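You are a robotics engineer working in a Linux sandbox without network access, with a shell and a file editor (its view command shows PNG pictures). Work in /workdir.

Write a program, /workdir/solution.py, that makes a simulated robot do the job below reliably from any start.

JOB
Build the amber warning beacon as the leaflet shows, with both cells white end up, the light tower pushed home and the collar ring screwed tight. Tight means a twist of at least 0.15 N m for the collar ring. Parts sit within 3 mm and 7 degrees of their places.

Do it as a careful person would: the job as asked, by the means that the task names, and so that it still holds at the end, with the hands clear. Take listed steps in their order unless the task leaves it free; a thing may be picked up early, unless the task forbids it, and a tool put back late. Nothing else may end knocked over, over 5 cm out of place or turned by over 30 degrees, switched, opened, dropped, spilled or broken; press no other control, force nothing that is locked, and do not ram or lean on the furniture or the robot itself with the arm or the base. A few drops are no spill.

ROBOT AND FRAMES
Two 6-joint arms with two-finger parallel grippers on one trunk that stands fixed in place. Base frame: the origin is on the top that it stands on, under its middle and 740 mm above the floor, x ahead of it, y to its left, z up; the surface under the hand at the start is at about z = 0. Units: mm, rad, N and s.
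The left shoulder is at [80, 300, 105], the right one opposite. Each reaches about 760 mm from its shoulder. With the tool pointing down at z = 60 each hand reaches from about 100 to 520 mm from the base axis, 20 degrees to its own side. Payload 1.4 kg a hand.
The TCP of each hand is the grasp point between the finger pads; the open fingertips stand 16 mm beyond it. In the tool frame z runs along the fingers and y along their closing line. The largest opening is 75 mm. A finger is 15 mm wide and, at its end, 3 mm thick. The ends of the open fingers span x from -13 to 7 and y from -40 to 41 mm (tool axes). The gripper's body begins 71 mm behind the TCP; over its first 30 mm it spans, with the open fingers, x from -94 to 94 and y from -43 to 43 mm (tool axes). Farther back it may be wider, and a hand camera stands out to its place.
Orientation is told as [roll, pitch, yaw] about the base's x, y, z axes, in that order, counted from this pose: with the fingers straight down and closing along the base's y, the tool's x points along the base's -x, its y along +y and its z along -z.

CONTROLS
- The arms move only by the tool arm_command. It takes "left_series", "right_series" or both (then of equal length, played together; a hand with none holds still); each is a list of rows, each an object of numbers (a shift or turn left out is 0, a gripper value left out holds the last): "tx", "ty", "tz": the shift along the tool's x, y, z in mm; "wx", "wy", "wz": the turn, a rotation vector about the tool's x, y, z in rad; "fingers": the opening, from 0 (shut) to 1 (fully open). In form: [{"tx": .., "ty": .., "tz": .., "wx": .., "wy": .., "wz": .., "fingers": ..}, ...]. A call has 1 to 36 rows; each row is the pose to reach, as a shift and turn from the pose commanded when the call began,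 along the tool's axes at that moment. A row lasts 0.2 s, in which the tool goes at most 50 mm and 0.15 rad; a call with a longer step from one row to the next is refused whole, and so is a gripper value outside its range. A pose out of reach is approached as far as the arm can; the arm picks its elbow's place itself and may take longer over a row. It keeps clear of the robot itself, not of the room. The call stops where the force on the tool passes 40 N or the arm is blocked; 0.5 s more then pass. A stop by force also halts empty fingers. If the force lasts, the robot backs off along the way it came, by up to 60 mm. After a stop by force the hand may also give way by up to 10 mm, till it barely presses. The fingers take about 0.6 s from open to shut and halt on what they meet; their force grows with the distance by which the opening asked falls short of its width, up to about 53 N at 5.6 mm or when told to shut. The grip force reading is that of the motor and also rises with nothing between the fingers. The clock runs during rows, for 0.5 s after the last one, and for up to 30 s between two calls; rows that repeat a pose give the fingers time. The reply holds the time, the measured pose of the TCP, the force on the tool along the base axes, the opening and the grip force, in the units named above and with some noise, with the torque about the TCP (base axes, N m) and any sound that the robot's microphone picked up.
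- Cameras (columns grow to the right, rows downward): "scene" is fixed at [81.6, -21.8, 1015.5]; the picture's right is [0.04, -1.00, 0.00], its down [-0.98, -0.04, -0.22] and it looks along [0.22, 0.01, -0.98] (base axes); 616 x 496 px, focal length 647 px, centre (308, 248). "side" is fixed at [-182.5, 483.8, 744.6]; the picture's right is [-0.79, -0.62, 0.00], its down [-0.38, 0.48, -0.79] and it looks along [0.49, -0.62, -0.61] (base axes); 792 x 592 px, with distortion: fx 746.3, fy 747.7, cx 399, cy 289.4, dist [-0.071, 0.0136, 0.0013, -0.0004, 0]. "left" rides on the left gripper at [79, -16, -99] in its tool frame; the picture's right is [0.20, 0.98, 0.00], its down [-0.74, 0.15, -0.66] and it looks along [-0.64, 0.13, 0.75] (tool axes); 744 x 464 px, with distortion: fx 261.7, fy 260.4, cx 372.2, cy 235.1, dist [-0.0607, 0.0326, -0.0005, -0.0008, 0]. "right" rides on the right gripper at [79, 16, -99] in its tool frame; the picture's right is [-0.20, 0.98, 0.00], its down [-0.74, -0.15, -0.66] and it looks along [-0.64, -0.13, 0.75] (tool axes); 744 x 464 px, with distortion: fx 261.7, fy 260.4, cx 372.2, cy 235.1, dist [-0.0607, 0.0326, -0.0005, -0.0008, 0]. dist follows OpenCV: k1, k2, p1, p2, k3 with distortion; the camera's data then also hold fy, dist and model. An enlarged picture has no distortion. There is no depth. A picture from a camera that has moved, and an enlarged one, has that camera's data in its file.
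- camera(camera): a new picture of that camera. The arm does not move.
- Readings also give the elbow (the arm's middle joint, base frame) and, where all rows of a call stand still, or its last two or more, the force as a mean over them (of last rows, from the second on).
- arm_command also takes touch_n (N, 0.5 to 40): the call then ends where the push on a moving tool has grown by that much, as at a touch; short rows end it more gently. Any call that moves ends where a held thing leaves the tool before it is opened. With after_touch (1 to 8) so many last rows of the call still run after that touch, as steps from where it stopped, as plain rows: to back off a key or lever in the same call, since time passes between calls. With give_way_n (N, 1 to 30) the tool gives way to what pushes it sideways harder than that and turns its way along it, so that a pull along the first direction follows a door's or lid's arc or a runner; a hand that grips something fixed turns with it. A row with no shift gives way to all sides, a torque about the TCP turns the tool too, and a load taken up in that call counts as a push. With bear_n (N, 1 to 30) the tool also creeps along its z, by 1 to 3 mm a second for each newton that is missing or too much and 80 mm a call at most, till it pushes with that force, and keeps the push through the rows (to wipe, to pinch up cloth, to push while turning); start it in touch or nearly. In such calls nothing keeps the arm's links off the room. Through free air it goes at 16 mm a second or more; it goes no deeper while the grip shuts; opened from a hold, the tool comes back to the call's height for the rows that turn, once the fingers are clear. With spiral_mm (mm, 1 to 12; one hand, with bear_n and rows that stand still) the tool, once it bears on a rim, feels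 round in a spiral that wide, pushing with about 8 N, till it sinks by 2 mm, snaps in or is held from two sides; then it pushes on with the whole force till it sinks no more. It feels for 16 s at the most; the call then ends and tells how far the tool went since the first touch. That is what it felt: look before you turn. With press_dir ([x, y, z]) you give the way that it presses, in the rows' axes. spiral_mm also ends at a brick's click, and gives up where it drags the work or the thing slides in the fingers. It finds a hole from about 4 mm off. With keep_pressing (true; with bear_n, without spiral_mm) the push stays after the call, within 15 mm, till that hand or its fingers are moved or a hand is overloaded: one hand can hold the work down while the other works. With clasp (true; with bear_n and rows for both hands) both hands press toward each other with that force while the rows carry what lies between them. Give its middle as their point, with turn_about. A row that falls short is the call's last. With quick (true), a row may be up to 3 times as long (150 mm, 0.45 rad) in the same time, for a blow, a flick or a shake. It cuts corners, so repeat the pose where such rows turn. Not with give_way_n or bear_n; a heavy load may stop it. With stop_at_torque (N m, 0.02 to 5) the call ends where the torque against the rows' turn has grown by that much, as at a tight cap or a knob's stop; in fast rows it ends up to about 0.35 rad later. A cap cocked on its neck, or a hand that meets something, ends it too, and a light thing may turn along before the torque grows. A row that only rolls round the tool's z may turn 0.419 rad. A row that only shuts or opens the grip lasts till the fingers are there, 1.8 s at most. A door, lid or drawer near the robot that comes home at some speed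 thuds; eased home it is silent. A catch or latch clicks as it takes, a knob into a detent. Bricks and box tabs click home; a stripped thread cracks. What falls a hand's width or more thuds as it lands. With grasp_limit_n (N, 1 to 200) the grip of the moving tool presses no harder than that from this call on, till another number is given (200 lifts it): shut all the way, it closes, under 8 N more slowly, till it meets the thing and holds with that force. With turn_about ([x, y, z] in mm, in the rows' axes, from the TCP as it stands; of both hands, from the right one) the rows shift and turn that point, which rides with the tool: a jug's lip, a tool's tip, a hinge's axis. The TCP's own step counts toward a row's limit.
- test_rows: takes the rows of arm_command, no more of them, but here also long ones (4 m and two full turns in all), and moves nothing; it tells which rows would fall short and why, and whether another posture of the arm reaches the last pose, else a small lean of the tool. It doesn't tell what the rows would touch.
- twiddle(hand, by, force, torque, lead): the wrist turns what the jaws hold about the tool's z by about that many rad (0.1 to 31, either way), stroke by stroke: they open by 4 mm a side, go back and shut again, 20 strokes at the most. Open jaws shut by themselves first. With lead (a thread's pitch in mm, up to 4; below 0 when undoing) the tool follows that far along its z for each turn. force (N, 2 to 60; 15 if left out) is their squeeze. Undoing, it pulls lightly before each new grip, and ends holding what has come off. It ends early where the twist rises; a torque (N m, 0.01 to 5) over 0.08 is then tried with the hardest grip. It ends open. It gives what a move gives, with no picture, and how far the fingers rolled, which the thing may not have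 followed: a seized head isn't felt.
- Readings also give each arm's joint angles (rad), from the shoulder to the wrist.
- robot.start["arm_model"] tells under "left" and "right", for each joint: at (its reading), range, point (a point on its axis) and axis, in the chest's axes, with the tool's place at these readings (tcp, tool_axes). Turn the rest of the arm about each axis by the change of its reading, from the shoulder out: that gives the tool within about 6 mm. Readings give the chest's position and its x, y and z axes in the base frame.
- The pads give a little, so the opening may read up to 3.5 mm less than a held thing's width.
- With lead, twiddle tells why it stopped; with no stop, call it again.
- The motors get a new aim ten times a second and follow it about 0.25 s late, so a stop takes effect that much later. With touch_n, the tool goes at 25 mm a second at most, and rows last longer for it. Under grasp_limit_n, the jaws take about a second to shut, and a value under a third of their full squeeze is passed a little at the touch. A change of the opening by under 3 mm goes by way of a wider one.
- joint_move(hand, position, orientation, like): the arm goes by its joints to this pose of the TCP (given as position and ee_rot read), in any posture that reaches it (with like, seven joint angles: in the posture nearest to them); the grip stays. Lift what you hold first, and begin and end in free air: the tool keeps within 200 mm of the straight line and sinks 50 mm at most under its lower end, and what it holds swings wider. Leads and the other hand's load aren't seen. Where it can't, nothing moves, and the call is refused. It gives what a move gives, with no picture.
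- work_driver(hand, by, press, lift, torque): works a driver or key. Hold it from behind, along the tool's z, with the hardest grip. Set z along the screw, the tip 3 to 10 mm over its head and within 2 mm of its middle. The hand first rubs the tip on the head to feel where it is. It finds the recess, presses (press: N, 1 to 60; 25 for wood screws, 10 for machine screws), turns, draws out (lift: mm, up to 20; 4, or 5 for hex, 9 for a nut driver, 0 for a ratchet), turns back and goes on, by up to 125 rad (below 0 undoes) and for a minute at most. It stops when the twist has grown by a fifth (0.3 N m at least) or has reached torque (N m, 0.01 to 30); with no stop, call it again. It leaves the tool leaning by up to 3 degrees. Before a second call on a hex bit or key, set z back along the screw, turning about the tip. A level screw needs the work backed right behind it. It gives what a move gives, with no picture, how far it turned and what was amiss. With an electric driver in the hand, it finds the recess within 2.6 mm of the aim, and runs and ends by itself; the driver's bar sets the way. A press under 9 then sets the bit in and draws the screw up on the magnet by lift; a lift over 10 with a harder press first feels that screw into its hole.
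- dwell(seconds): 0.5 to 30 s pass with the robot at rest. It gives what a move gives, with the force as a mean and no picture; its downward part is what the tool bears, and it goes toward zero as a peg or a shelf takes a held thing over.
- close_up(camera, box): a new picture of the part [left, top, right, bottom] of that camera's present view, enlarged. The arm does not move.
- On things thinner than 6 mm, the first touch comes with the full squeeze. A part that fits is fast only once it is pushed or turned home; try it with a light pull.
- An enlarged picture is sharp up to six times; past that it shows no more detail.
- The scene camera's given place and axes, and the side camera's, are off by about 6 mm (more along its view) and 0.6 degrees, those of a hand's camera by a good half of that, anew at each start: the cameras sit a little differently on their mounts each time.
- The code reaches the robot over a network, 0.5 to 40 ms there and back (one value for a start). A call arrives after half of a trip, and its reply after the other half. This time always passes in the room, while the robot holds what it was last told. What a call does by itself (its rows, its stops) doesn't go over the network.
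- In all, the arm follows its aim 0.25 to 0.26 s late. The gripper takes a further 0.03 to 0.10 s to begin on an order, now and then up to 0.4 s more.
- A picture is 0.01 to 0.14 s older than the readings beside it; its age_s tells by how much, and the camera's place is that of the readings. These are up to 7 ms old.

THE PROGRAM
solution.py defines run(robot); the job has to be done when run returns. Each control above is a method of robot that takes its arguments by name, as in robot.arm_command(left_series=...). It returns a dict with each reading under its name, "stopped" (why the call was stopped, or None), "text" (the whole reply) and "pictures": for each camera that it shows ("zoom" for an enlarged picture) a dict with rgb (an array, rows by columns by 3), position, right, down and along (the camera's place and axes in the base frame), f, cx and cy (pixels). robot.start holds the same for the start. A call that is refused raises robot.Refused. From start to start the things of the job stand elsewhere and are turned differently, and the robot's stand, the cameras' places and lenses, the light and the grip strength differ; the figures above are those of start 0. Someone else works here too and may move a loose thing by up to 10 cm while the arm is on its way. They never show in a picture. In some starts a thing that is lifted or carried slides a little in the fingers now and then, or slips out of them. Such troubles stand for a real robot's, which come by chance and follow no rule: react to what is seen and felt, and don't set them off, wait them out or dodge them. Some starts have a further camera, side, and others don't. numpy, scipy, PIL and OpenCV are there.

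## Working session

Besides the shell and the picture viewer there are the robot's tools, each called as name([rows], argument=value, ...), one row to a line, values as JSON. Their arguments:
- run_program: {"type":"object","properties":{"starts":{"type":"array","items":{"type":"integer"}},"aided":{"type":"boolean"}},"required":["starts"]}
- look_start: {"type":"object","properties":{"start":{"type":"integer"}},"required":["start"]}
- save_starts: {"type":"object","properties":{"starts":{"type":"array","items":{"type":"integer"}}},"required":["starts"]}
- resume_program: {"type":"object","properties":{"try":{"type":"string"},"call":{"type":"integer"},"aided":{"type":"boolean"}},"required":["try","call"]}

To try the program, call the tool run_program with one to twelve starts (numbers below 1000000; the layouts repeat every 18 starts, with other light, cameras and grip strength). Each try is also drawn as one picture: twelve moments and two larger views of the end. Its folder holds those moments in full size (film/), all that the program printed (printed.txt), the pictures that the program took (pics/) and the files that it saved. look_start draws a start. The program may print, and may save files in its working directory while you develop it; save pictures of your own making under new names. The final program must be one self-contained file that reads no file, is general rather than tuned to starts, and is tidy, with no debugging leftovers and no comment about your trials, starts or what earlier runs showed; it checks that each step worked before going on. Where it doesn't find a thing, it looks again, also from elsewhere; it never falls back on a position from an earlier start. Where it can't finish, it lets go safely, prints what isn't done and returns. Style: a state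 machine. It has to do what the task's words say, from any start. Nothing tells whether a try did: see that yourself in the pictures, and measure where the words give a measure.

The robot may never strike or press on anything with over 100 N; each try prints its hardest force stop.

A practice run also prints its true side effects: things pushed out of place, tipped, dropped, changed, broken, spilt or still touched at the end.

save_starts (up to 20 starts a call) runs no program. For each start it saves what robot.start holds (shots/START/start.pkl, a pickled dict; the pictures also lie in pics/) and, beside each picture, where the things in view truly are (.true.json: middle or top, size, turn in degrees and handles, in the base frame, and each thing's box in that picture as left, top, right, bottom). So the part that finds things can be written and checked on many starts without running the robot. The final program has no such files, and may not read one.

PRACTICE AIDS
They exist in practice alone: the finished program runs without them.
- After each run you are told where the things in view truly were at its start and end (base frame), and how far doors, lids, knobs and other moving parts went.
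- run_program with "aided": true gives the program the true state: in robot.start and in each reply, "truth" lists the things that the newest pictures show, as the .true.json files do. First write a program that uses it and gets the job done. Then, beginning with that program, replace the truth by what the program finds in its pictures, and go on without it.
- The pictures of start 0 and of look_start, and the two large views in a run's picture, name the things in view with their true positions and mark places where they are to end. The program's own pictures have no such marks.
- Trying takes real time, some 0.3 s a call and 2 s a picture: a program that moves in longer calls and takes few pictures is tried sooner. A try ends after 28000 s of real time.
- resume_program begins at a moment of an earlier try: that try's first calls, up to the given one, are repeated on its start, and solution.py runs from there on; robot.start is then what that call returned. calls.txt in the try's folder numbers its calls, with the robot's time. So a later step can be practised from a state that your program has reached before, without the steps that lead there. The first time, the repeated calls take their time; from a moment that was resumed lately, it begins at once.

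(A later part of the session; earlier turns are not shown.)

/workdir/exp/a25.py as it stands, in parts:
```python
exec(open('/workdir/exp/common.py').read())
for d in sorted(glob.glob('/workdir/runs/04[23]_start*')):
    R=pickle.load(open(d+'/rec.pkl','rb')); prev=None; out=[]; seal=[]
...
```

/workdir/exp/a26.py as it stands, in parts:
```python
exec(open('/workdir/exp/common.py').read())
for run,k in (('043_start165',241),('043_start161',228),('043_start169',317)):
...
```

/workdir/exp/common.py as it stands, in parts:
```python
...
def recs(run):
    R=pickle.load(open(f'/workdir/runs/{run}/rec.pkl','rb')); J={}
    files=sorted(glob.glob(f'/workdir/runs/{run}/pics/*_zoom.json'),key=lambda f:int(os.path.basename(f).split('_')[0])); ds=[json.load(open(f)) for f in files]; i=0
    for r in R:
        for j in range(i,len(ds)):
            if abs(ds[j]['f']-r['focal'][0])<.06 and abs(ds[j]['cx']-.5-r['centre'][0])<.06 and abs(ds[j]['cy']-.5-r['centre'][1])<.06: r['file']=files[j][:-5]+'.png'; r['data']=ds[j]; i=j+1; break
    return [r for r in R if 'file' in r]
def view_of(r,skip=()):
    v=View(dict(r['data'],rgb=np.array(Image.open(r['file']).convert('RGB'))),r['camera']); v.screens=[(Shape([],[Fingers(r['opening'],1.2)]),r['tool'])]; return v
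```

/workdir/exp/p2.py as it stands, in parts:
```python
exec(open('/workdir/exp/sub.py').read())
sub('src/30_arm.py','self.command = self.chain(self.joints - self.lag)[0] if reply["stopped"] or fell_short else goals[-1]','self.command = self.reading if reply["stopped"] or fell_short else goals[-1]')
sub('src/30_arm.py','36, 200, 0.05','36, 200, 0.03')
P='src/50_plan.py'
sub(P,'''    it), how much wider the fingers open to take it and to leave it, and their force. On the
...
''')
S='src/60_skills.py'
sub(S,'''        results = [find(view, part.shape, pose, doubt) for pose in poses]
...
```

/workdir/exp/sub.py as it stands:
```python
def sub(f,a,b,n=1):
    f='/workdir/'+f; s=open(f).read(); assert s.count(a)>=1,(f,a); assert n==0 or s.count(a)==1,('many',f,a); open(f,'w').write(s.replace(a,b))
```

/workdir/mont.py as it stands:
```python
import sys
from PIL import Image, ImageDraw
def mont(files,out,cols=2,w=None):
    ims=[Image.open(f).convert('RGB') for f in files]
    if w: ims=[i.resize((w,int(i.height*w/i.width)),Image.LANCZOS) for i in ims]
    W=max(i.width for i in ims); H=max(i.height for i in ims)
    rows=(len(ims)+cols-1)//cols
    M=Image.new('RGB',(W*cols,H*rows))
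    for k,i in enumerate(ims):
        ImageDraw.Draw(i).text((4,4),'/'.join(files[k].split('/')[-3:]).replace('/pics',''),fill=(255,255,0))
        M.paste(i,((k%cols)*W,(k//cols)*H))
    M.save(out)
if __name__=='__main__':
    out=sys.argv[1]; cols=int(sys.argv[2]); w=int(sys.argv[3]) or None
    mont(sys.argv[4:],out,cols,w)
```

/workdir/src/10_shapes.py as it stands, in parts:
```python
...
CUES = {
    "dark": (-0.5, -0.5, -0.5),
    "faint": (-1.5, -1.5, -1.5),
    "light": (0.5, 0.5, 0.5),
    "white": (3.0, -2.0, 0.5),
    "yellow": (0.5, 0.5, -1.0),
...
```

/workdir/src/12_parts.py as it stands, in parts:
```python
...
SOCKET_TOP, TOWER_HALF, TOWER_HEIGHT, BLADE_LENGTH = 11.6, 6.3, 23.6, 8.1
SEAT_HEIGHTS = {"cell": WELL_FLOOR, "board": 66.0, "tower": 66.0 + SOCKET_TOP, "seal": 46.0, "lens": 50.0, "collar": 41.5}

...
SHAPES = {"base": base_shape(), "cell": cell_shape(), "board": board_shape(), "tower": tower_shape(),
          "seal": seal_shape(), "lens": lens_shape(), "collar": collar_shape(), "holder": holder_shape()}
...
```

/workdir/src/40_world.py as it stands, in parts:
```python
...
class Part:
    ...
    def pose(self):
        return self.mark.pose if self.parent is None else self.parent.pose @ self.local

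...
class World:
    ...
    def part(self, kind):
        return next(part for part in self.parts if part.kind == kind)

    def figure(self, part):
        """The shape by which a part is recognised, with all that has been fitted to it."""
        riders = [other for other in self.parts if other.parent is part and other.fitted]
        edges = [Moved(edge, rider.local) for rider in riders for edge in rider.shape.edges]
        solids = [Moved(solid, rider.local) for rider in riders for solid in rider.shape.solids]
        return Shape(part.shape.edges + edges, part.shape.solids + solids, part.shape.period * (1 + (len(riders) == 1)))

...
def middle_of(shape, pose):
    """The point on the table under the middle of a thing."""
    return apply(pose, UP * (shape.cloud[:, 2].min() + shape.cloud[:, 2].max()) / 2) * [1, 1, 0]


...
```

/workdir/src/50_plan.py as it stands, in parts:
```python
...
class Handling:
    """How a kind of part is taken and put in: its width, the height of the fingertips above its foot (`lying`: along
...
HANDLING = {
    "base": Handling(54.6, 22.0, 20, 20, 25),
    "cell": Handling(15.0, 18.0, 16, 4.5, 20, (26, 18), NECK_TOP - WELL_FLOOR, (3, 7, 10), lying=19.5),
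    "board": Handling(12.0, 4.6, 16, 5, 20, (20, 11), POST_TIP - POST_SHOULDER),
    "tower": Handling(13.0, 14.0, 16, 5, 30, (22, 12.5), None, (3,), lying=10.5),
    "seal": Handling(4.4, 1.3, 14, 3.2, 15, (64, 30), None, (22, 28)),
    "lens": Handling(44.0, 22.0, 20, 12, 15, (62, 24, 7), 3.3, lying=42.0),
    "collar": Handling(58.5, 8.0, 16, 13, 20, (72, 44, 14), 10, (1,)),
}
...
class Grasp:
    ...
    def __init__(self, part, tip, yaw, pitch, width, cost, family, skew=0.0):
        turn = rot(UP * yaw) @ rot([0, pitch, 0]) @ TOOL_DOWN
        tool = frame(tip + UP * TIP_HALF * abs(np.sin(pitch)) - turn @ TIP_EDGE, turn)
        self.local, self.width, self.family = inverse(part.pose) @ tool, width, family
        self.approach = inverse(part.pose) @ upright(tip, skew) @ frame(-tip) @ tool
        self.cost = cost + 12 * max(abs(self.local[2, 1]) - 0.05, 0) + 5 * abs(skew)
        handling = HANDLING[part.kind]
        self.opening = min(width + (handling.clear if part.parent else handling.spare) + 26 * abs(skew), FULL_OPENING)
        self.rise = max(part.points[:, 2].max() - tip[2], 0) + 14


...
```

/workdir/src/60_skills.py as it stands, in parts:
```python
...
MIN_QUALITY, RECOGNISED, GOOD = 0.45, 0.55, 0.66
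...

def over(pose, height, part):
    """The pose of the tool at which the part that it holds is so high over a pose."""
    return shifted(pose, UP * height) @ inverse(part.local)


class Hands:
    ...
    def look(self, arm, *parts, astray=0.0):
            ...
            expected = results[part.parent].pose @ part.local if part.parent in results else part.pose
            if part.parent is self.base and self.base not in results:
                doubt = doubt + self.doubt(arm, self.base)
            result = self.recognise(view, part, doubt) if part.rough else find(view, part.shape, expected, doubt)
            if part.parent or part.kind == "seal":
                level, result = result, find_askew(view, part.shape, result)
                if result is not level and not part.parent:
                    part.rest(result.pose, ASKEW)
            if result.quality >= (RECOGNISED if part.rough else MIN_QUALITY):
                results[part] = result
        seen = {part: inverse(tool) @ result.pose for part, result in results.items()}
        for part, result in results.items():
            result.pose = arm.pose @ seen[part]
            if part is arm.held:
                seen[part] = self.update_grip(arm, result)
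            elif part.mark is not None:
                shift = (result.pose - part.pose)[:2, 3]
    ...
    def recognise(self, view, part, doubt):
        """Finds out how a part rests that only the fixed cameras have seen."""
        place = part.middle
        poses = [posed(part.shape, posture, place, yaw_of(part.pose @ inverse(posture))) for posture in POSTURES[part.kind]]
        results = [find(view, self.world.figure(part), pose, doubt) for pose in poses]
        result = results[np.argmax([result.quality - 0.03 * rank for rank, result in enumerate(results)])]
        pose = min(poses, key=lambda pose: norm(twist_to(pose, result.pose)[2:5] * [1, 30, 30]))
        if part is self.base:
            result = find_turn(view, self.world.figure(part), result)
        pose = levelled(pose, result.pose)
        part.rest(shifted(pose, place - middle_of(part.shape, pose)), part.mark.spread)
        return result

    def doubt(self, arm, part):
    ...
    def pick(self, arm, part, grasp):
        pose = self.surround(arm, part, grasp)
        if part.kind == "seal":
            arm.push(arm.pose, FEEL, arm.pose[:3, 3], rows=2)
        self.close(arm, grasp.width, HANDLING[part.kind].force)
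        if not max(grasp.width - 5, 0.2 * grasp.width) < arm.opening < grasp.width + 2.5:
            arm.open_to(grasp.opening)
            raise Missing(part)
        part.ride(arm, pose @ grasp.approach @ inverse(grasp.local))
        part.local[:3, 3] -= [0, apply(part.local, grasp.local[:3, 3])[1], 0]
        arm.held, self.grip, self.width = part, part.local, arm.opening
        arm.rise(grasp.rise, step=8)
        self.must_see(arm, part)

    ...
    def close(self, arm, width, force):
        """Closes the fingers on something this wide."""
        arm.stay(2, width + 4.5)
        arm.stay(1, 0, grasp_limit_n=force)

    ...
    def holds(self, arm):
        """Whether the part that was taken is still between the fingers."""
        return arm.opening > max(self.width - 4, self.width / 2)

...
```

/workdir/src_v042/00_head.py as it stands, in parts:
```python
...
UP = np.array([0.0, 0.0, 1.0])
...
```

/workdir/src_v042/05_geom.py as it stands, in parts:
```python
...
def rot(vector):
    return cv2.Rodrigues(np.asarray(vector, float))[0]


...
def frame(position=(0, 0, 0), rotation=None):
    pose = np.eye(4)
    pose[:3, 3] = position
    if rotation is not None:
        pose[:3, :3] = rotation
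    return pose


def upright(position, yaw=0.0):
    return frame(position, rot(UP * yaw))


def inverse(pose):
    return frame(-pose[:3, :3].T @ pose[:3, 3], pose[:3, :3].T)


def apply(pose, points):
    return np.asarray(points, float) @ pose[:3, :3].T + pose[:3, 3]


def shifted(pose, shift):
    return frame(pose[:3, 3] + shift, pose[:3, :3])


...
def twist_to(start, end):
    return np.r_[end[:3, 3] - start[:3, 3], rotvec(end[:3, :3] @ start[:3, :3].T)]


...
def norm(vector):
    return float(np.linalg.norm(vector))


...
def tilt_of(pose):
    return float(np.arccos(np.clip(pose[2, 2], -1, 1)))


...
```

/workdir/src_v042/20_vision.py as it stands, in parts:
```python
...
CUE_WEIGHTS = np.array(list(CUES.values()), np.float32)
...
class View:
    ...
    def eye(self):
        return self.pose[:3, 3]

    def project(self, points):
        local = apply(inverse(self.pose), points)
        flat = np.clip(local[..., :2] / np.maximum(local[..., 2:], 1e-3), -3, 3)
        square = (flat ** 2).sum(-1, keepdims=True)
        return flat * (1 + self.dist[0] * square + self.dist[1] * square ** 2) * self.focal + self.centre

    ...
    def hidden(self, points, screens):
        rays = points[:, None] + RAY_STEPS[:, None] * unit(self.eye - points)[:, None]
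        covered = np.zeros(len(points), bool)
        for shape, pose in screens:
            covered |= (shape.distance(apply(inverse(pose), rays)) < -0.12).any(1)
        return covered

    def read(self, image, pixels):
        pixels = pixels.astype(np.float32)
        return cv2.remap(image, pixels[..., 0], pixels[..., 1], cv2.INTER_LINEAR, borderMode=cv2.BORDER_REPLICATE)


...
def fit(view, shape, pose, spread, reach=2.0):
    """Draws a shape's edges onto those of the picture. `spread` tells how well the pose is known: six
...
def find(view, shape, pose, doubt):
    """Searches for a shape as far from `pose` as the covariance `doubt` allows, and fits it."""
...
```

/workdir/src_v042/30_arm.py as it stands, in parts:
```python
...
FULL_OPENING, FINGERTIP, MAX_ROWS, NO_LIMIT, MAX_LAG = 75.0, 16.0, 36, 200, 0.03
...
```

```bash
cd /workdir && cat > exp/a27.py <<'E'
exec(open('/workdir/exp/common.py').read())
T=SHAPES['tower']; mid=frame(UP*TOWER_HEIGHT/2)
FL=[mid@frame(rotation=rot([0,e*np.pi,0])@rot(UP*r*np.pi/2))@inverse(mid) for e in (0,1) for r in (0,1)]
P=np.array([(x,0,z) for x in (-3.35,3.35) for z in np.linspace(-1.5,-6,8)])
def ev(v,pose):
    pts=apply(pose,P); vis=~v.hidden(pts,[(T,pose)]+v.screens)&v.holds(v.project(pts))
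    c=v.read(v.logs,v.project(pts)[None])[0]
    return vis,c
for d in sorted(glob.glob('/workdir/runs/04[23]_start*')):
    run=os.path.basename(d); print(run)
    for r in recs(run):
        fs=[f for f in r['fits'] if f['kind']=='tower' and tilt_of(f['pose'])>1 and f['quality']>0.45]
        if not fs or r['held']: continue
        f=max(fs,key=lambda f:f['quality']); v=view_of(r); v.screens+=[(SHAPES[k],p) for k,p,_ in r['world'] if k!='tower' and p[2,3]>-100]
        out=[]
        for F in FL:
            g=fit(v,T,f['pose']@F,[.3,.3,.3,.01,.01,.01],0.5); vis,c=ev(v,g.pose@np.eye(4))
            y=c@CUE_WEIGHTS[list(CUES).index('yellow')]
            out.append('%.2f %3d %4.0f [%2d %5.2f]'%(g.quality,g.count,g.count*(2-1/max(g.quality,.01)),vis.sum(),y[vis].mean() if vis.any() else 0))
        print('  ',r['name'][:3],' | '.join(out))
E
OMP_NUM_THREADS=1 python exp/a27.py > /tmp/a27.txt; wc -l /tmp/a27.txt; awk '/^04/{print; n=0; next} {n++; if (n<=3) print}' /tmp/a27.txt; sed -n '/043_start164/,/043_start165/p' /tmp/a27.txt
```

```text
150 /tmp/a27.txt
042_start152
   049 0.99 158  156 [16  0.95] | 0.88 140  120 [16  0.24] | 0.88 140  120 [16  0.07] | 0.88 140  120 [16  0.07]
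   177 0.87  72   61 [ 0  0.00] | 0.80  68   51 [ 5  0.10] | 0.76  75   51 [16  0.10] | 0.76  75   51 [16  0.09]
   180 0.87  69   59 [ 0  0.00] | 0.82  69   54 [ 4  0.11] | 0.74  73   47 [16  0.10] | 0.74  73   47 [16  0.09]
042_start153
   039 0.97 113  110 [12  0.76] | 0.86 101   84 [12  0.04] | 0.81 100   76 [16  0.04] | 0.81 100   76 [16  0.03]
   134 0.92  73   67 [ 0  0.00] | 0.87  73   62 [ 2  0.05] | 0.80  79   59 [16  0.07] | 0.80  79   59 [16  0.07]
   137 0.82  65   51 [ 0  0.00] | 0.80  66   49 [ 0  0.00] | 0.72  71   43 [16  0.08] | 0.72  71   43 [16  0.08]
042_start155
   038 0.97  91   88 [12  0.73] | 0.85  79   65 [12  0.03] | 0.80  79   59 [16  0.01] | 0.80  79   59 [16  0.01]
   243 0.94  74   69 [ 0  0.00] | 0.88  74   64 [ 2  0.07] | 0.79  78   57 [16  0.04] | 0.79  78   57 [16  0.04]
   246 0.89  70   61 [ 0  0.00] | 0.85  70   58 [ 0  0.00] | 0.71  70   41 [16  0.04] | 0.71  70   41 [16  0.04]
042_start158
   034 0.88 140  120 [16  0.82] | 0.78 125   90 [16  0.68] | 0.81 121   92 [ 9  0.02] | 0.81 121   93 [ 7  0.01]
   162 0.98 147  144 [ 6  0.36] | 0.95 139  131 [ 6  0.12] | 0.87 139  118 [16  0.04] | 0.87 139  118 [16  0.04]
   165 0.91 146  132 [16  0.92] | 0.79 127   94 [16  0.35] | 0.80 122   91 [ 8  0.01] | 0.81 122   93 [ 7  0.00]
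042_start160
   037 0.96 150  144 [14  0.68] | 0.90 138  122 [13  0.02] | 0.86 138  116 [16 -0.01] | 0.86 138  116 [16 -0.01]
   276 0.96  91   87 [12  0.79] | 0.85  79   65 [12  0.01] | 0.81  79   61 [16 -0.01] | 0.81  79   61 [16 -0.01]
   279 0.97  88   85 [12  0.64] | 0.86  79   66 [10  0.01] | 0.80  79   59 [16 -0.01] | 0.80  79   59 [16 -0.01]
042_start163
   039 0.94 134  126 [16  0.86] | 0.80 114   86 [16  0.03] | 0.82 114   89 [16  0.00] | 0.81 114   88 [16  0.00]
   192 0.79  77   57 [ 0  0.00] | 0.75  77   52 [ 2  0.73] | 0.66  77   37 [16  0.06] | 0.66  77   37 [16  0.06]
   195 0.82 119   93 [ 4  0.50] | 0.82 118   92 [ 0  0.00] | 0.79 126   92 [16  0.05] | 0.79 126   92 [16  0.06]
043_start154
   056 1.00  95   95 [14  0.74] | 0.84  79   64 [13  0.02] | 0.80  79   59 [16 -0.00] | 0.80  79   59 [16  0.00]
   236 1.00  83   83 [ 2  0.12] | 0.93  79   73 [ 6  0.02] | 0.80  79   59 [16  0.04] | 0.80  79   59 [16  0.03]
   239 0.83  69   55 [ 0  0.00] | 0.78  66   47 [ 5  0.02] | 0.76  75   51 [16  0.04] | 0.76  75   51 [16  0.03]
043_start156
   043 0.94  93   87 [16  0.83] | 0.73  72   45 [16 -0.01] | 0.79  72   53 [12  0.01] | 0.78  72   52 [10 -0.00]
   182 0.94  93   87 [16  0.82] | 0.74  73   47 [16 -0.03] | 0.80  73   55 [12 -0.01] | 0.78  73   53 [12 -0.01]
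   185 0.95  94   89 [16  0.83] | 0.75  74   49 [16 -0.03] | 0.81  74   57 [12 -0.01] | 0.80  74   56 [10 -0.01]
043_start157
   062 0.96 137  132 [16  0.85] | 0.84 119   96 [16  0.23] | 0.87 121  103 [16  0.01] | 0.87 121  103 [15  0.02]
   230 0.86  68   57 [ 0  0.00] | 0.81  68   52 [ 2  0.29] | 0.70  69   39 [16  0.06] | 0.70  69   39 [16  0.06]
   233 0.81  64   49 [ 0  0.00] | 0.79  64   47 [ 0  0.00] | 0.65  64   29 [16  0.07] | 0.65  64   29 [16  0.06]
043_start159
   042 0.87 134  114 [12  0.71] | 0.79 122   90 [12  0.02] | 0.76 122   84 [16 -0.01] | 0.76 122   84 [16 -0.01]
   183 0.99  90   89 [12  0.64] | 0.84  78   63 [11  0.01] | 0.79  78   57 [16 -0.01] | 0.79  78   57 [16 -0.00]
   185 0.96  80   77 [ 0  0.00] | 0.89  76   67 [ 5  0.01] | 0.77  76   53 [16  0.02] | 0.77  76   53 [16  0.01]
043_start161
   039 0.99 138  137 [15  0.84] | 0.92 126  115 [14  0.83] | 0.85 121  100 [16  0.04] | 0.85 121  100 [16  0.04]
   143 0.85  67   55 [ 0  0.00] | 0.80  67   50 [ 2  0.05] | 0.69  68   37 [16  0.08] | 0.69  68   37 [16  0.07]
   146 0.84  66   53 [ 0  0.00] | 0.81  66   51 [ 0  0.00] | 0.67  66   33 [16  0.08] | 0.67  66   33 [16  0.08]
043_start162
   060 0.96 153  146 [16  0.90] | 0.83 133  106 [16  0.18] | 0.85 133  110 [14  0.04] | 0.86 133  111 [13  0.04]
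   189 0.96  74   71 [16  0.80] | 0.75  58   39 [14  0.02] | 0.75  58   39 [16  0.02] | 0.75  58   39 [16  0.02]
   191 0.95  73   69 [14  0.87] | 0.74  57   37 [14  0.02] | 0.77  59   41 [16  0.02] | 0.77  59   41 [16  0.02]
043_start164
   046 0.86  75   63 [ 6  0.09] | 0.84  75   61 [ 6  0.06] | 0.95  94   89 [16  0.95] | 0.75  74   49 [16  0.07]
   179 0.85  92   76 [ 0  0.00] | 0.84  92   75 [ 4  0.07] | 0.92 114  104 [16  0.96] | 0.76  94   64 [16  0.07]
   182 0.85  88   72 [ 0  0.00] | 0.81  88   67 [ 2  0.08] | 0.89 110   96 [16  0.94] | 0.73  90   56 [16  0.08]
043_start165
   028 0.98 157  154 [16  0.87] | 0.87 139  119 [16  0.11] | 0.87 139  118 [16  0.05] | 0.87 139  118 [16  0.05]
   170 0.84  66   53 [ 0  0.00] | 0.79  66   48 [ 2  0.25] | 0.74  73   47 [16  0.12] | 0.74  73   47 [16  0.11]
   173 0.78  62   45 [ 0  0.00] | 0.77  62   43 [ 0  0.00] | 0.69  68   37 [16  0.12] | 0.69  68   37 [16  0.12]
043_start166
   049 0.99 140  138 [16  0.82] | 0.85 120   98 [16  0.03] | 0.87 120  102 [16 -0.01] | 0.87 120  102 [14 -0.02]
   182 0.86 124  103 [ 0  0.00] | 0.86 124  103 [ 4 -0.02] | 0.81 130  100 [16  0.05] | 0.81 130  100 [16  0.03]
   185 0.82 117   92 [ 0  0.00] | 0.81 117   89 [ 2 -0.01] | 0.79 127   94 [16  0.05] | 0.79 127   94 [16  0.04]
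043_start167
   027 0.99 158  156 [16  0.94] | 0.87 139  118 [16  0.25] | 0.87 139  118 [16  0.07] | 0.88 139  120 [16  0.07]
   157 0.99  82   81 [ 2  0.52] | 0.91  78   70 [ 6  0.09] | 0.80  79   59 [16  0.09] | 0.80  79   59 [16  0.09]
   160 0.89  74   65 [ 0  0.00] | 0.86  73   61 [ 5  0.08] | 0.79  78   57 [16  0.10] | 0.79  78   57 [16  0.09]
043_start168
   051 0.99 140  138 [16  0.92] | 0.85 120   98 [16  0.18] | 0.86 120  101 [16  0.07] | 0.87 120  102 [15  0.08]
   179 0.87  72   61 [ 0  0.00] | 0.86  72   60 [ 5  0.05] | 0.76  75   51 [16  0.13] | 0.76  75   51 [16  0.12]
   182 0.80  63   47 [ 0  0.00] | 0.75  63   42 [ 3  0.05] | 0.67  66   33 [16  0.14] | 0.67  66   33 [16  0.13]
043_start169
   069 0.99  90   89 [12  0.68] | 0.84  78   63 [12 -0.01] | 0.79  78   57 [16 -0.02] | 0.79  78   57 [16 -0.02]
   186 0.98  81   79 [ 0  0.00] | 0.91  77   69 [ 5 -0.02] | 0.78  77   55 [16  0.02] | 0.78  77   55 [16  0.01]
   189 0.96  76   73 [ 0  0.00] | 0.90  76   68 [ 4  0.01] | 0.79  78   57 [16  0.03] | 0.79  78   57 [16  0.01]
043_start164
   046 0.86  75   63 [ 6  0.09] | 0.84  75   61 [ 6  0.06] | 0.95  94   89 [16  0.95] | 0.75  74   49 [16  0.07]
   179 0.85  92   76 [ 0  0.00] | 0.84  92   75 [ 4  0.07] | 0.92 114  104 [16  0.96] | 0.76  94   64 [16  0.07]
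   182 0.85  88   72 [ 0  0.00] | 0.81  88   67 [ 2  0.08] | 0.89 110   96 [16  0.94] | 0.73  90   56 [16  0.08]
   184 0.83  86   68 [ 0  0.00] | 0.79  86   63 [ 2  0.12] | 0.84 104   84 [16  0.94] | 0.69  86   48 [16  0.07]
   295 0.86 131  110 [16  0.92] | 0.78 119   86 [16  0.82] | 0.81 119   91 [13  0.07] | 0.80 119   89 [15  0.07]
   297 0.89 142  124 [16  0.94] | 0.78 124   88 [16  0.11] | 0.79 112   83 [ 0  0.00] | 0.77 112   79 [ 3  0.08]
   300 0.89 143  126 [16  0.89] | 0.77 123   86 [16  0.11] | 0.83 117   93 [ 0  0.00] | 0.81 117   90 [ 2  0.58]
   303 0.84 134  108 [16  0.86] | 0.74 118   76 [16  0.11] | 0.75 106   71 [ 0  0.00] | 0.73 105   66 [ 0  0.00]
   309 0.88 141  122 [16  1.03] | 0.79 127   94 [16  0.61] | 0.81 125   95 [12  0.07] | 0.80 125   94 [13  0.06]
043_start165
```

```bash
cd /workdir && python - <<'E'
import re
run=None; L=[]
for l in open('/tmp/a27.txt'):
    if l.startswith('04'): run=l.strip(); continue
    name=l.split()[0]; cols=l.strip()[4:].split('|'); e=[float(c.split()[2]) for c in cols]
    L.append((max(e[1:])-e[0],run,name,l.strip()))
L.sort(reverse=True)
for x in L[:14]: print(x[0],x[1],x[3])
E
```

```text
28.0 043_start164 179 0.85  92   76 [ 0  0.00] | 0.84  92   75 [ 4  0.07] | 0.92 114  104 [16  0.96] | 0.76  94   64 [16  0.07]
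26.0 043_start164 046 0.86  75   63 [ 6  0.09] | 0.84  75   61 [ 6  0.06] | 0.95  94   89 [16  0.95] | 0.75  74   49 [16  0.07]
24.0 043_start164 182 0.85  88   72 [ 0  0.00] | 0.81  88   67 [ 2  0.08] | 0.89 110   96 [16  0.94] | 0.73  90   56 [16  0.08]
19.0 042_start158 208 0.63  58   24 [ 0  0.00] | 0.61  58   21 [ 0  0.00] | 0.71  67   40 [ 0  0.00] | 0.74  67   43 [ 0  0.00]
16.0 043_start164 184 0.83  86   68 [ 0  0.00] | 0.79  86   63 [ 2  0.12] | 0.84 104   84 [16  0.94] | 0.69  86   48 [16  0.07]
9.0 042_start158 203 0.69  77   43 [ 0  0.00] | 0.67  77   39 [ 2  0.14] | 0.70  83   48 [ 8  0.25] | 0.74  81   52 [ 0  0.00]
7.0 042_start158 215 0.67  74   37 [ 0  0.00] | 0.66  75   37 [ 0  0.00] | 0.65  77   36 [ 8  0.27] | 0.70  77   44 [ 0  0.00]
6.0 042_start158 233 0.70  55   31 [ 0  0.00] | 0.68  55   29 [ 0  0.00] | 0.69  68   37 [16  0.04] | 0.69  68   37 [16  0.04]
2.0 043_start166 185 0.82 117   92 [ 0  0.00] | 0.81 117   89 [ 2 -0.01] | 0.79 127   94 [16  0.05] | 0.79 127   94 [16  0.04]
2.0 042_start158 181 0.85  46   38 [ 0  0.00] | 0.78  46   33 [ 4  0.01] | 0.87  47   40 [ 0  0.00] | 0.87  47   40 [ 0  0.00]
1.0 043_start156 209 0.72  57   35 [ 0  0.00] | 0.72  58   36 [ 0  0.00] | 0.61  60   21 [16  0.04] | 0.61  60   21 [16  0.04]
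1.0 042_start163 212 0.90  71   63 [ 0  0.00] | 0.90  72   64 [ 0  0.00] | 0.73  72   45 [16  0.07] | 0.73  72   45 [16  0.07]
1.0 042_start158 240 0.76  60   41 [ 0  0.00] | 0.76  61   42 [ 0  0.00] | 0.65  64   29 [16  0.03] | 0.65  64   29 [16  0.04]
0.0 043_start166 182 0.86 124  103 [ 0  0.00] | 0.86 124  103 [ 4 -0.02] | 0.81 130  100 [16  0.05] | 0.81 130  100 [16  0.03]
```

```bash
cd /workdir && python - <<'E'
exec(open('/workdir/exp/sub.py').read())
sub('src/60_skills.py','''def over(pose, height, part):''','''def end_for_end(pose):
    middle = middle_of(SHAPES["tower"], pose)
    return upright(middle, np.pi) @ shifted(pose, -middle)


def blades_seen(view, pose):
    """The tower's ends differ only by its blades. Tells how well a view bears them out: from -1, where they are
    missing, over 0, where they would be hidden, to 1."""
    points = apply(pose, BLADE_POINTS)
    shown = ~view.hidden(points, [(SHAPES["tower"], pose)] + view.screens)
    yellow = view.read(view.logs, view.project(points)[None])[0] @ CUES["yellow"]
    return float((np.clip(4 * yellow - 1.6, -1, 1) * shown).mean())


def over(pose, height, part):''')
sub('src/60_skills.py','''        results = [find(view, self.world.figure(part), pose, doubt) for pose in poses]
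        result = results[np.argmax([result.quality - 0.03 * rank for rank, result in enumerate(results)])]
        pose = min(poses, key=lambda pose: norm(twist_to(pose, result.pose)[2:5] * [1, 30, 30]))
''','''        results = [find(view, self.world.figure(part), pose, doubt) for pose in poses]
        merits = [result.quality - 0.03 * rank for rank, result in enumerate(results)]
        if part.kind == "tower":
            results += [fit(view, part.shape, end_for_end(result.pose), doubt, 1.0) for result in results]
            merits = [result.quality * (1 + 0.3 * blades_seen(view, result.pose)) - 0.03 * (rank % 2)
                      for rank, result in enumerate(results)]
        result = results[np.argmax(merits)]
        pose = min(poses, key=lambda pose: norm((pose - result.pose)[2] * [30, 30, 30, 1]))
''')
sub('src/60_skills.py','''            if result.quality >= (RECOGNISED''','''            elif part.kind == "tower" and blades_seen(view, end_for_end(result.pose)) > blades_seen(view, result.pose) + 0.6:
                continue
            if result.quality >= (RECOGNISED''')
sub('src/12_parts.py','''SEAT_HEIGHTS =''','''BLADE_POINTS = np.array([(x, 0, z) for x in (-3.35, 3.35) for z in np.linspace(-1.5, -6, 8)])
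SEAT_HEIGHTS =''')
E
cat > exp/a28.py <<'E'
exec(open('/workdir/exp/common.py').read())
T=SHAPES['tower']; worst=[]
for d in sorted(glob.glob('/workdir/runs/04[23]_start*')+glob.glob('/workdir/runs/036_start*')):
    run=os.path.basename(d)
    for r in recs(run):
        fs=[f for f in r['fits'] if f['kind']=='tower' and tilt_of(f['pose'])>1 and f['quality']>0.45]
        if not fs or r['held']: continue
        f=max(fs,key=lambda f:f['quality']); v=view_of(r); v.screens+=[(SHAPES[k],p) for k,p,_ in r['world'] if k!='tower' and p[2,3]>-100]
        a,b=blades_seen(v,f['pose']),blades_seen(v,end_for_end(f['pose'])); worst.append((round(b-a,2),round(a,2),run,r['name']))
worst.sort(reverse=True); print(len(worst)); [print(w) for w in worst[:14]]
E
OMP_NUM_THREADS=1 python exp/a28.py; ./lg.sh 043 164 | tail -42 | cut -c1-170; ls runs/043_start164/*.pkl | tr '\n' ' '
```

```text
161
(0.0, 0.0, '042_start158', '181_tower')
(-0.3, 0.0, '042_start158', '208_tower')
(-0.48, 0.0, '042_start158', '215_tower')
(-0.5, 0.0, '042_start158', '203_tower')
(-0.6, -0.38, '043_start164', '046_tower')
(-0.75, 0.25, '042_start160', '282_tower')
(-0.79, 0.1, '042_start163', '195_tower')
(-0.83, 0.48, '042_start160', '037_tower')
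(-0.83, 0.33, '042_start160', '279_tower')
(-0.88, 0.34, '043_start159', '183_tower')
(-0.88, -0.12, '043_start154', '254_tower')
(-0.88, -0.12, '043_start154', '236_tower')
(-0.89, 0.46, '043_start159', '042_tower')
(-0.89, -0.11, '043_start167', '179_tower')
[234 359s] press_home => False cpu 0.1
[235 360s] PRESS_HOME right 
[244 371s] press_home => False cpu 0.1
[247 374s] == SETTLE tower
[247 374s] PRESS_ON right tower
[252 385s] PRESS_HOME right 
[261 395s] press_home => False cpu 0.1
[262 396s] == CHECK tower
[264 397s] == SETTLE tower
[264 397s] PRESS_ON right tower
[269 404s] PRESS_HOME right 
[278 414s] press_home => False cpu 0.1
[279 415s] == CHECK tower
[285 427s] !! SETBACK check the tower is not where it was expected | inspect:1834 < g:2473 < check:2332 < g:2523
[285 427s] == RECOVER tower
[285 427s] == SEARCH tower
[289 427s] scan scene cpu 10 found [('tower', 432, -271, 0.55)] lost []
[295 447s] == FETCH tower
[295 447s] direct => (inf, None) cpu 0.4
[295 447s] STAGED tower
[295 447s] staged => ('right', [1, -30], 'skew 26', 0.0, '[ 385.  -315.     6.6] yaw -3.9 tilt 90.0') cpu 0.5
[306 462s] !! SETBACK fetch the tower is not where it was expected | pick:1870 < g:2473 < carry_out:2291 < fetch:2280
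[306 462s] == RECOVER tower
[309 468s] == FETCH tower
[309 468s] direct => (inf, None) cpu 0.3
[309 468s] STAGED tower
[309 468s] staged => None cpu 0.5
[309 468s] !! SETBACK fetch no way to take the tower to its place | fetch:2279 < g:2523
[309 468s] == RECOVER tower
[309 468s] == SITE tower
[309 468s] SITE 
[309 468s] site => None cpu 39.9
[309 468s] direct => (inf, None) cpu 0.4
[309 468s] staged => None cpu 0.3
[309 468s] site => None cpu 37.7
[309 468s] direct => (inf, None) cpu 0.2
[309 468s] site => None cpu 33.5
[309 468s] staged => None cpu 0.4
[309 468s] site => None cpu 36.8
[309 468s] site => None cpu 36.0
[309 468s] == FINISH tower
[310 501s] END cpu 406
runs/043_start164/rec.pkl runs/043_start164/state_113.pkl runs/043_start164/state_115.pkl runs/043_start164/state_131.pkl runs/043_start164/state_143.pkl runs/043_start164/state_145.pkl runs/043_start164/state_157.pkl runs/043_start164/state_175.pkl runs/043_start164/state_177.pkl runs/043_start164/state_188.pkl runs/043_start164/state_247.pkl runs/043_start164/state_262.pkl runs/043_start164/state_264.pkl runs/043_start164/state_279.pkl runs/043_start164/state_285.pkl runs/043_start164/state_295.pkl runs/043_start164/state_309.pkl runs/043_start164/state_59.pkl runs/043_start164/state_81.pkl runs/043_start164/state_99.pkl 
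```

```bash
cd /workdir && python - <<'E'
exec(open('/workdir/exp/sub.py').read())
sub('src/60_skills.py','''    middle = middle_of(SHAPES["tower"], pose)
''','''    middle = apply(pose, UP * TOWER_HEIGHT / 2)
''')
E
OMP_NUM_THREADS=1 python exp/a28.py; cat exp/why.py
```

```text
161
(1.38, -0.38, '043_start164', '046_tower')
(1.0, 0.0, '043_start164', '184_tower')
(1.0, 0.0, '043_start164', '182_tower')
(1.0, 0.0, '043_start164', '179_tower')
(0.0, 0.0, '042_start158', '208_tower')
(0.0, 0.0, '042_start158', '181_tower')
(-0.24, 0.0, '042_start158', '215_tower')
(-0.3, 0.0, '042_start158', '203_tower')
(-0.88, -0.12, '043_start154', '254_tower')
(-0.88, -0.12, '043_start154', '236_tower')
(-0.89, -0.11, '043_start167', '179_tower')
(-0.93, -0.07, '042_start158', '162_tower')
(-0.99, -0.01, '036_start151', '204_tower')
(-1.0, 1.0, '043_start164', '303_tower')
def why(J,arm,tool,opening,skip=(),load=None):
    W=J.world; q=arm.joints_for(tool,-9)
    if q is None: return 'unreach'
    if arm.joints_for(tool,3*DEG) is None: 
        return 'limit j%d'%(np.minimum(q-arm.limits[:,0],arm.limits[:,1]-q).argmin()+1)
    return whyq(J,arm,q,opening,skip,load)
def whyq(J,arm,q,opening,skip=(),load=None):
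    W=J.world; hand, links = W.hand(arm,q,opening,load), arm.link_spheres(q); body=np.vstack([hand,links])
    gaps={'own':min(arm.own_gap(q,opening)-12,arm.own_gap(q+arm.errors[:6],opening)-6),'low':lowest(links)-15}
    if lowest(hand)<1.2: gaps['hlow']=lowest(hand)-1.2
    names=['pole','footR','footL','leaflet','wall','clutter']
    for i,th in enumerate(W.fixtures+W.obstacles+W.parts):
        if not carried_by(th,[*skip,arm]): gaps[getattr(th,'kind',None) or names[i]]=gap_to(hand if th in W.fixtures[1:] else body,th.shape,th.pose)-th.margin
    for o in W.arms:
        if o is not arm: gaps['other']=sphere_gap(body[body[:,3]>0],W.parked[o])-25
    return ' '.join('%s %.0f'%(k,v) for v,k in sorted((v,k) for k,v in gaps.items())[:2])
def chartpic(J,k,out='pics/m1.png'):
    W=J.world; V=views(k); o=[o for o in V if o['tag']=='scene'][-1]; v=View(o['pic']); im=cv2.resize(o['pic']['rgb'],None,fx=1.5,fy=1.5,interpolation=cv2.INTER_CUBIC)
    for ob,c in zip(W.obstacles[::2],[(255,0,0),(255,0,255)]):
        g=ob.shape.solids[0].gaps; m=(g<0)&(g>-6)
        for p in v.project(GRID[m]): cv2.circle(im,tuple((p*1.5).astype(int).tolist()),1,c,-1)
    for p in v.project(GRID[:,np.abs(GRID[0,:,1]-W.obstacles[1].shape.solids[0].high[1]).argmin()]): cv2.circle(im,tuple((p*1.5).astype(int).tolist()),1,(0,0,255),-1)
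    for p in W.parts:
        if not p.parent: u=v.project(p.middle); cv2.putText(im,p.kind,tuple((u*1.5).astype(int).tolist()),0,.5,(255,255,0),1)
    return im
```

```bash
cd /workdir && awk -F'[][ ]' '$2>=295 && $2<=309' runs/043_start164/log.txt | cut -c1-190 | head -32; python mont.py pics/m1.png 2 600 runs/043_start164/my/297_tower.jpg runs/043_start164/my/300_tower.jpg runs/043_start164/my/303_tower.jpg runs/043_start164/my/309_tower.jpg; grep -h "skew [12]" runs/04[23]_start*/log.txt | grep "=>" | cut -c1-110 | sort | uniq | head -40
```

```text
[295 447s] look tower q 0.86 n 131 moved [-2.64  1.72 -0.07] [ 0.3 -0.5 -0.2] sd [12.1 12.2  1.5] -> [ 427.5 -261.6    6.6] yaw 11.8 tilt 90.2
[295 447s] look tower q 0.79 n 118 moved [  1.81 -21.39  -0.02] [ -0.7  -0.4 179.9] sd [12.1 12.2  1.5] -> [ 432.  -284.7    6.6] yaw -79.1 tilt 89.9
[295 447s] STATE 295 fetch
[295 447s] == FETCH tower
[295 447s] DIRECT tower
[295 447s] direct => (inf, None) cpu 0.4
[295 447s] STAGED tower
[295 447s] staged => ('right', [1, -30], 'skew 26', 0.0, '[ 385.  -315.     6.6] yaw -3.9 tilt 90.0') cpu 0.5
[295 447s] PICK right tower 
[296 454s]    arm r 10  F [-0.8, 0.1, 0.7] T [0.02, 0.02, -0.02] w 40.7 0.1  
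[297 454s] look tower q 0.89 n 142 moved [-0.25  1.73 -0.14] [-0.2  0.2 -0. ] sd [1.9 1.7 1.5] -> [ 427.3 -259.9    6.5] yaw 10.8 tilt 89.9
[298 455s]    arm r 1  F [-1.0, -0.4, -0.4] T [0.01, 0.0, 0.03] w 40.7 0.1  
[299 456s]    arm r 2  F [-0.1, 0.1, -0.2] T [-0.03, 0.0, 0.04] w 40.7 0.0  
[300 456s] look tower q 0.89 n 143 moved [-0.29  0.59 -0.56] [-0.3  0.2  0. ] sd [1.6 1.5 1.4] -> [ 427.2 -260.3    6.1] yaw 10.8 tilt 89.7
[301 458s]    arm r 3  F [1.0, -0.2, 0.1] T [0.02, 0.01, 0.01] w 40.7 0.1  
[302 458s]    arm r 1  F [0.0, 1.0, 0.1] T [0.0, 0.02, 0.02] w 40.7 0.1  
[303 458s] look tower q 0.86 n 138 moved [-0.15  0.22 -0.69] [-0.4  0.2  0. ] sd [1.5 1.5 1.4] -> [ 427.2 -260.4    5.9] yaw 10.7 tilt 89.6
[304 460s]    arm r 2  F [0.3, -0.2, 0.5] T [-0.02, 0.0, 0.01] w 17.6 0.0  
[305 461s]    arm r 1 {'grasp_limit_n': 30} F [1.0, 0.9, 0.9] T [-0.02, 0.05, -0.01] w 0.0 0.0  
[306 462s]    arm r 1 {'grasp_limit_n': 200} F [-0.5, -0.2, 0.2] T [-0.04, 0.05, 0.02] w 40.7 0.0  
[306 462s] !! SETBACK fetch the tower is not where it was expected | pick:1870 < g:2473 < carry_out:2291 < fetch:2280
[306 462s] == RECOVER tower
[307 463s]    arm r 3  F [-0.5, 0.6, -1.0] T [0.0, 0.03, 0.02] w 40.7 0.1  
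[307 463s] == MEASURE tower
[307 463s] INSPECT tower
[308 468s]    arm r 18  F [-1.1, -0.9, -0.3] T [-0.01, 0.05, 0.02] w 74.5 0.1  
[309 468s] look tower q 0.89 n 143 moved [  7.59 -19.05  -0.18] [ 0.5 -0.5 -4.8] sd [12.1 12.2  1.5] -> [ 434.9 -279.5    6.5] yaw 6.8 tilt 90.4
[309 468s] look tower q 0.79 n 126 moved [  7.39 -19.01  -0.09] [ 0.4 -0.4 -4.7] sd [12.1 12.2  1.5] -> [ 434.7 -279.5    6.6] yaw 96.8 tilt 90.3
[309 468s] STATE 309 fetch
[309 468s] == FETCH tower
[309 468s] DIRECT tower
[309 468s] direct => (inf, None) cpu 0.3
[155 251s] direct => (np.float64(2.95), ('right', [0, -24], 'skew 13', 3, False)) cpu 0.9
[168 255s] direct => (np.float64(2.69), ('right', [0, -35], 'skew 13', 3, False)) cpu 0.8
[177 288s] direct => (np.float64(2.47), ('right', [0, -24], 'skew 13', 3, False)) cpu 0.2
[180 278s] direct => (np.float64(6.41), ('right', [1, 35], 'skew 13', 3, False)) cpu 0.3
[180 281s] direct => (np.float64(2.76), ('right', [0, -24], 'skew 13', 3, False)) cpu 0.5
[187 298s] staged => ('right', [0, 24], 'skew 13', 0.0, '[ 355.  -240.     6.7] yaw -110.2 tilt 90.0') cpu 0.4
[197 304s] staged => ('left', [0, -35], 'skew 13', 0.0, '[355.  -90.    6.7] yaw -130.0 tilt 90.0') cpu 0.3
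[200 356s] staged => ('left', [0, -35], 'skew 13', 0.0, '[265.  -15.    6.7] yaw -121.6 tilt 90.0') cpu 0.8
[274 375s] direct => (np.float64(3.12), ('right', [0, -35], 'skew 26', 3, False)) cpu 0.3
[295 447s] staged => ('right', [1, -30], 'skew 26', 0.0, '[ 385.  -315.     6.6] yaw -3.9 tilt 90.0') cpu 0.5
```

View /workdir/pics/m1.png

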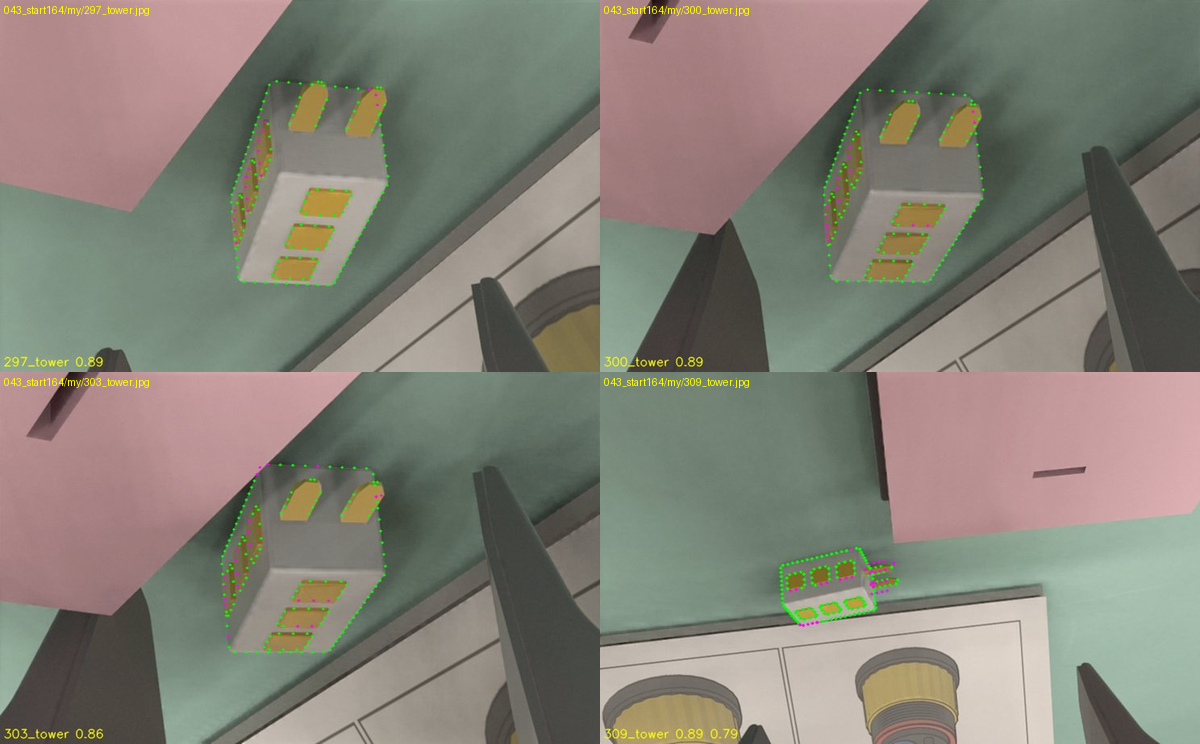

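```bash
cd /workdir && python - <<'E'
exec(open('/workdir/exp/sub.py').read())
sub('src/50_plan.py','''        handling = HANDLING[part.kind]
        self.opening = min(width + (handling.clear if part.parent else handling.spare) + 26 * abs(skew), FULL_OPENING)
''','''        handling, self.span = HANDLING[part.kind], width + 26 * abs(skew)
        self.opening = min(self.span + (handling.clear if part.parent else handling.spare), FULL_OPENING)
''')
sub('src/60_skills.py','self.close(arm, grasp.width, HANDLING[part.kind].force)','self.close(arm, grasp.span, HANDLING[part.kind].force)')
sub('src/50_plan.py','Handling(4.4, 1.3, 14, 3.2, 15,','Handling(4.4, 1.3, 14, 3.2, 38,')
sub('src/50_plan.py','Handling(58.5, 8.0, 16, 13, 20,','Handling(58.5, 8.0, 16, 13, 35,')
E
./lg.sh 043 156 | sed -n '1,200p' | grep -v "scan\|== RECOVER\|STAGED\|PUT_DOWN" | cut -c1-140 | head -70; cat exp/a22.py
```

```text
[18 44s] CALIBRATE right base
[43 90s] == SITE cell
[43 90s] SITE 
[43 90s] site => ('right', [4.71, 0.0], 'skew 0', 0.0, '[ 130. -120.    0.] yaw 98.8 tilt 0.0') cpu 43.3
[67 148s] == FETCH cell
[67 148s] direct => (np.float64(0.61), ('right', 0, 'skew 0', 3, False)) cpu 1.0
[83 164s] == FIT cell
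[99 186s] == CHECK cell
[101 188s] == FETCH cell
[101 188s] direct => (np.float64(2.18), ('right', -35, 'skew 0', 3, False)) cpu 1.1
[113 200s] == FIT cell
[153 244s] == CHECK cell
[155 247s] == FETCH board
[155 247s] direct => (np.float64(0.4), ('right', [3, 0], 'skew 0', 0, False)) cpu 0.6
[166 260s] == FIT board
[178 275s] == CHECK board
[180 278s] == FETCH tower
[180 278s] direct => (np.float64(6.41), ('right', [1, 35], 'skew 13', 3, False)) cpu 0.3
[180 278s] staged => ('right', [1, 12], 'skew 0', 0.0, '[ 370.  -345.     6.7] yaw -13.6 tilt 90.0') cpu 0.4
[201 302s] == FETCH tower
[201 302s] direct => (np.float64(0.99), ('right', [0, -35], 'skew 0', 3, False)) cpu 0.5
[213 318s] == FIT tower
[213 318s] !! SETBACK fit no clear way for the right arm | route:1112 < travel:1122 < insert:1969 < g:2473
[214 325s] == FIT tower
[214 325s] !! SETBACK fit no clear way for the right arm | route:1112 < travel:1122 < insert:1969 < g:2473
[215 333s] == SET_ASIDE tower
[223 347s] == FETCH tower
[223 347s] direct => (np.float64(3.11), ('right', [0, -18], 'skew 0', 3, False)) cpu 0.4
[239 360s] == FIT tower
[239 360s] !! SETBACK fit no clear way for the right arm | route:1112 < travel:1122 < insert:1969 < g:2473
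[240 368s] == FIT tower
[240 368s] !! SETBACK fit no clear way for the right arm | route:1112 < travel:1122 < insert:1969 < g:2473
[241 377s] == SET_ASIDE tower
[249 390s] == FETCH tower
[249 390s] direct => (np.float64(10.35), ('right', [0, -18], 'skew 0', 3, False)) cpu 0.5
[262 401s] == FIT tower
[262 401s] == SET_ASIDE tower
[270 409s] == FETCH tower
[270 409s] direct => (np.float64(10.43), ('right', [0, -18], 'skew 0', 3, False)) cpu 0.5
[283 420s] == FIT tower
[283 420s] == SET_ASIDE tower
[291 428s] == FETCH tower
[291 428s] direct => (np.float64(10.46), ('right', [0, -18], 'skew 0', 3, False)) cpu 0.4
[308 441s] == FIT tower
[315 460s] PLUG right tower
[315 460s] PRESS_HOME right 
[321 467s] press_home => True cpu 0.0
[324 470s] == CHECK tower
[324 470s] !! SETBACK check no clear way for the right arm | route:1112 < travel:1122 < visit:1815 < inspect:1825
[326 478s] == UNSEAT seal
[326 478s] UNSEATING seal
[326 478s] unseating => ('right', [0.79, 0.0], 'skew 0', 0.0, '[361.5 -53.3  25.1] yaw 0.5 tilt 0.0') cpu 1.0
[326 478s] UNSEAT right seal  
[353 502s] !! SETBACK unseat the seal has not come off its boss | unseat:1890 < g:2473 < unseat:2266 < g:2523
[359 511s] == UNSEAT seal
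[359 511s] UNSEATING seal
[359 511s] unseating => ('right', [0.26, 0.0], 'skew 0', 0.0, '[361.3 -53.7  25.1] yaw -1.5 tilt 0.0') cpu 0.9
[359 511s] UNSEAT right seal  
[386 534s] == FETCH seal
[386 534s] direct => (np.float64(0.77), ('right', [-1, 0], 'skew 0', 22, False)) cpu 3.4
[399 548s] == FIT seal
[415 567s] == SETTLE seal
[415 567s] CENTRE_SEAL right
[435 592s] == CHECK seal
[437 595s] == FETCH lens
[437 595s] direct => (np.float64(0.24), ('right', 0, 'skew 0', 0, False)) cpu 0.7
[453 612s] == FIT lens
[476 637s] == CHECK lens
[478 638s] == FETCH collar
[478 638s] direct => (np.float64(0.19), ('right', 0, 'skew 0', 1, False)) cpu 0.6
exec(open('/workdir/exp/sv.py').read()); exec(open('/workdir/exp/why.py').read())
class JJ: pass
def loadJ(key):
    link=FakeLink()
    class U(pickle.Unpickler):
        def persistent_load(s,i): return link if i[0]=='link' else globals()[i[1]] if i[0]=='cls' else SHAPES[i[1]]
    d=U(open(f'exp/route_{key}.pkl','rb')).load(); link.reply={**link.reply,**d['reply']}; J=JJ(); J.world=d['world']
    return J,next(a for a in J.world.arms if a.side==d['side']),d['goal'],d['opening']
if __name__=='__main__':
  ims=[]
  for key in sys.argv[1:]:
    J,arm,goal,op=loadJ(key); W=J.world; load=arm.held and (arm.held.shape,arm.held.local); op=max(op,arm.opening)
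    print('==',key,arm.side,'from',(arm.joints/DEG).round(),arm.pose[:3,3].round(),whyq(J,arm,arm.joints,op,load=load),'| to',(goal/DEG).round(),arm.pose_at(goal)[:3,3].round(),whyq(J,arm,goal,op,load=load))
    for wp,room in itertools.islice(W.ways(arm,goal,op,load),5):
        steps=np.vstack([np.linspace(a,b,int(np.abs(b-a).max()/.04)+2)[1:] for a,b in zip([arm.joints]+wp,wp)]); r=[W.room(arm,q,op,load) for q in steps]; i=int(np.argmin(r))
        print('  %d/%d'%(i,len(steps)),(steps[i]/DEG).round(),arm.pose_at(steps[i])[:3,3].round(),whyq(J,arm,steps[i],op,load=load))
    ims.append(chartpic(J,int(key.split('_')[0])))
  sheet(ims,'pics/m1.png',2,700)
```

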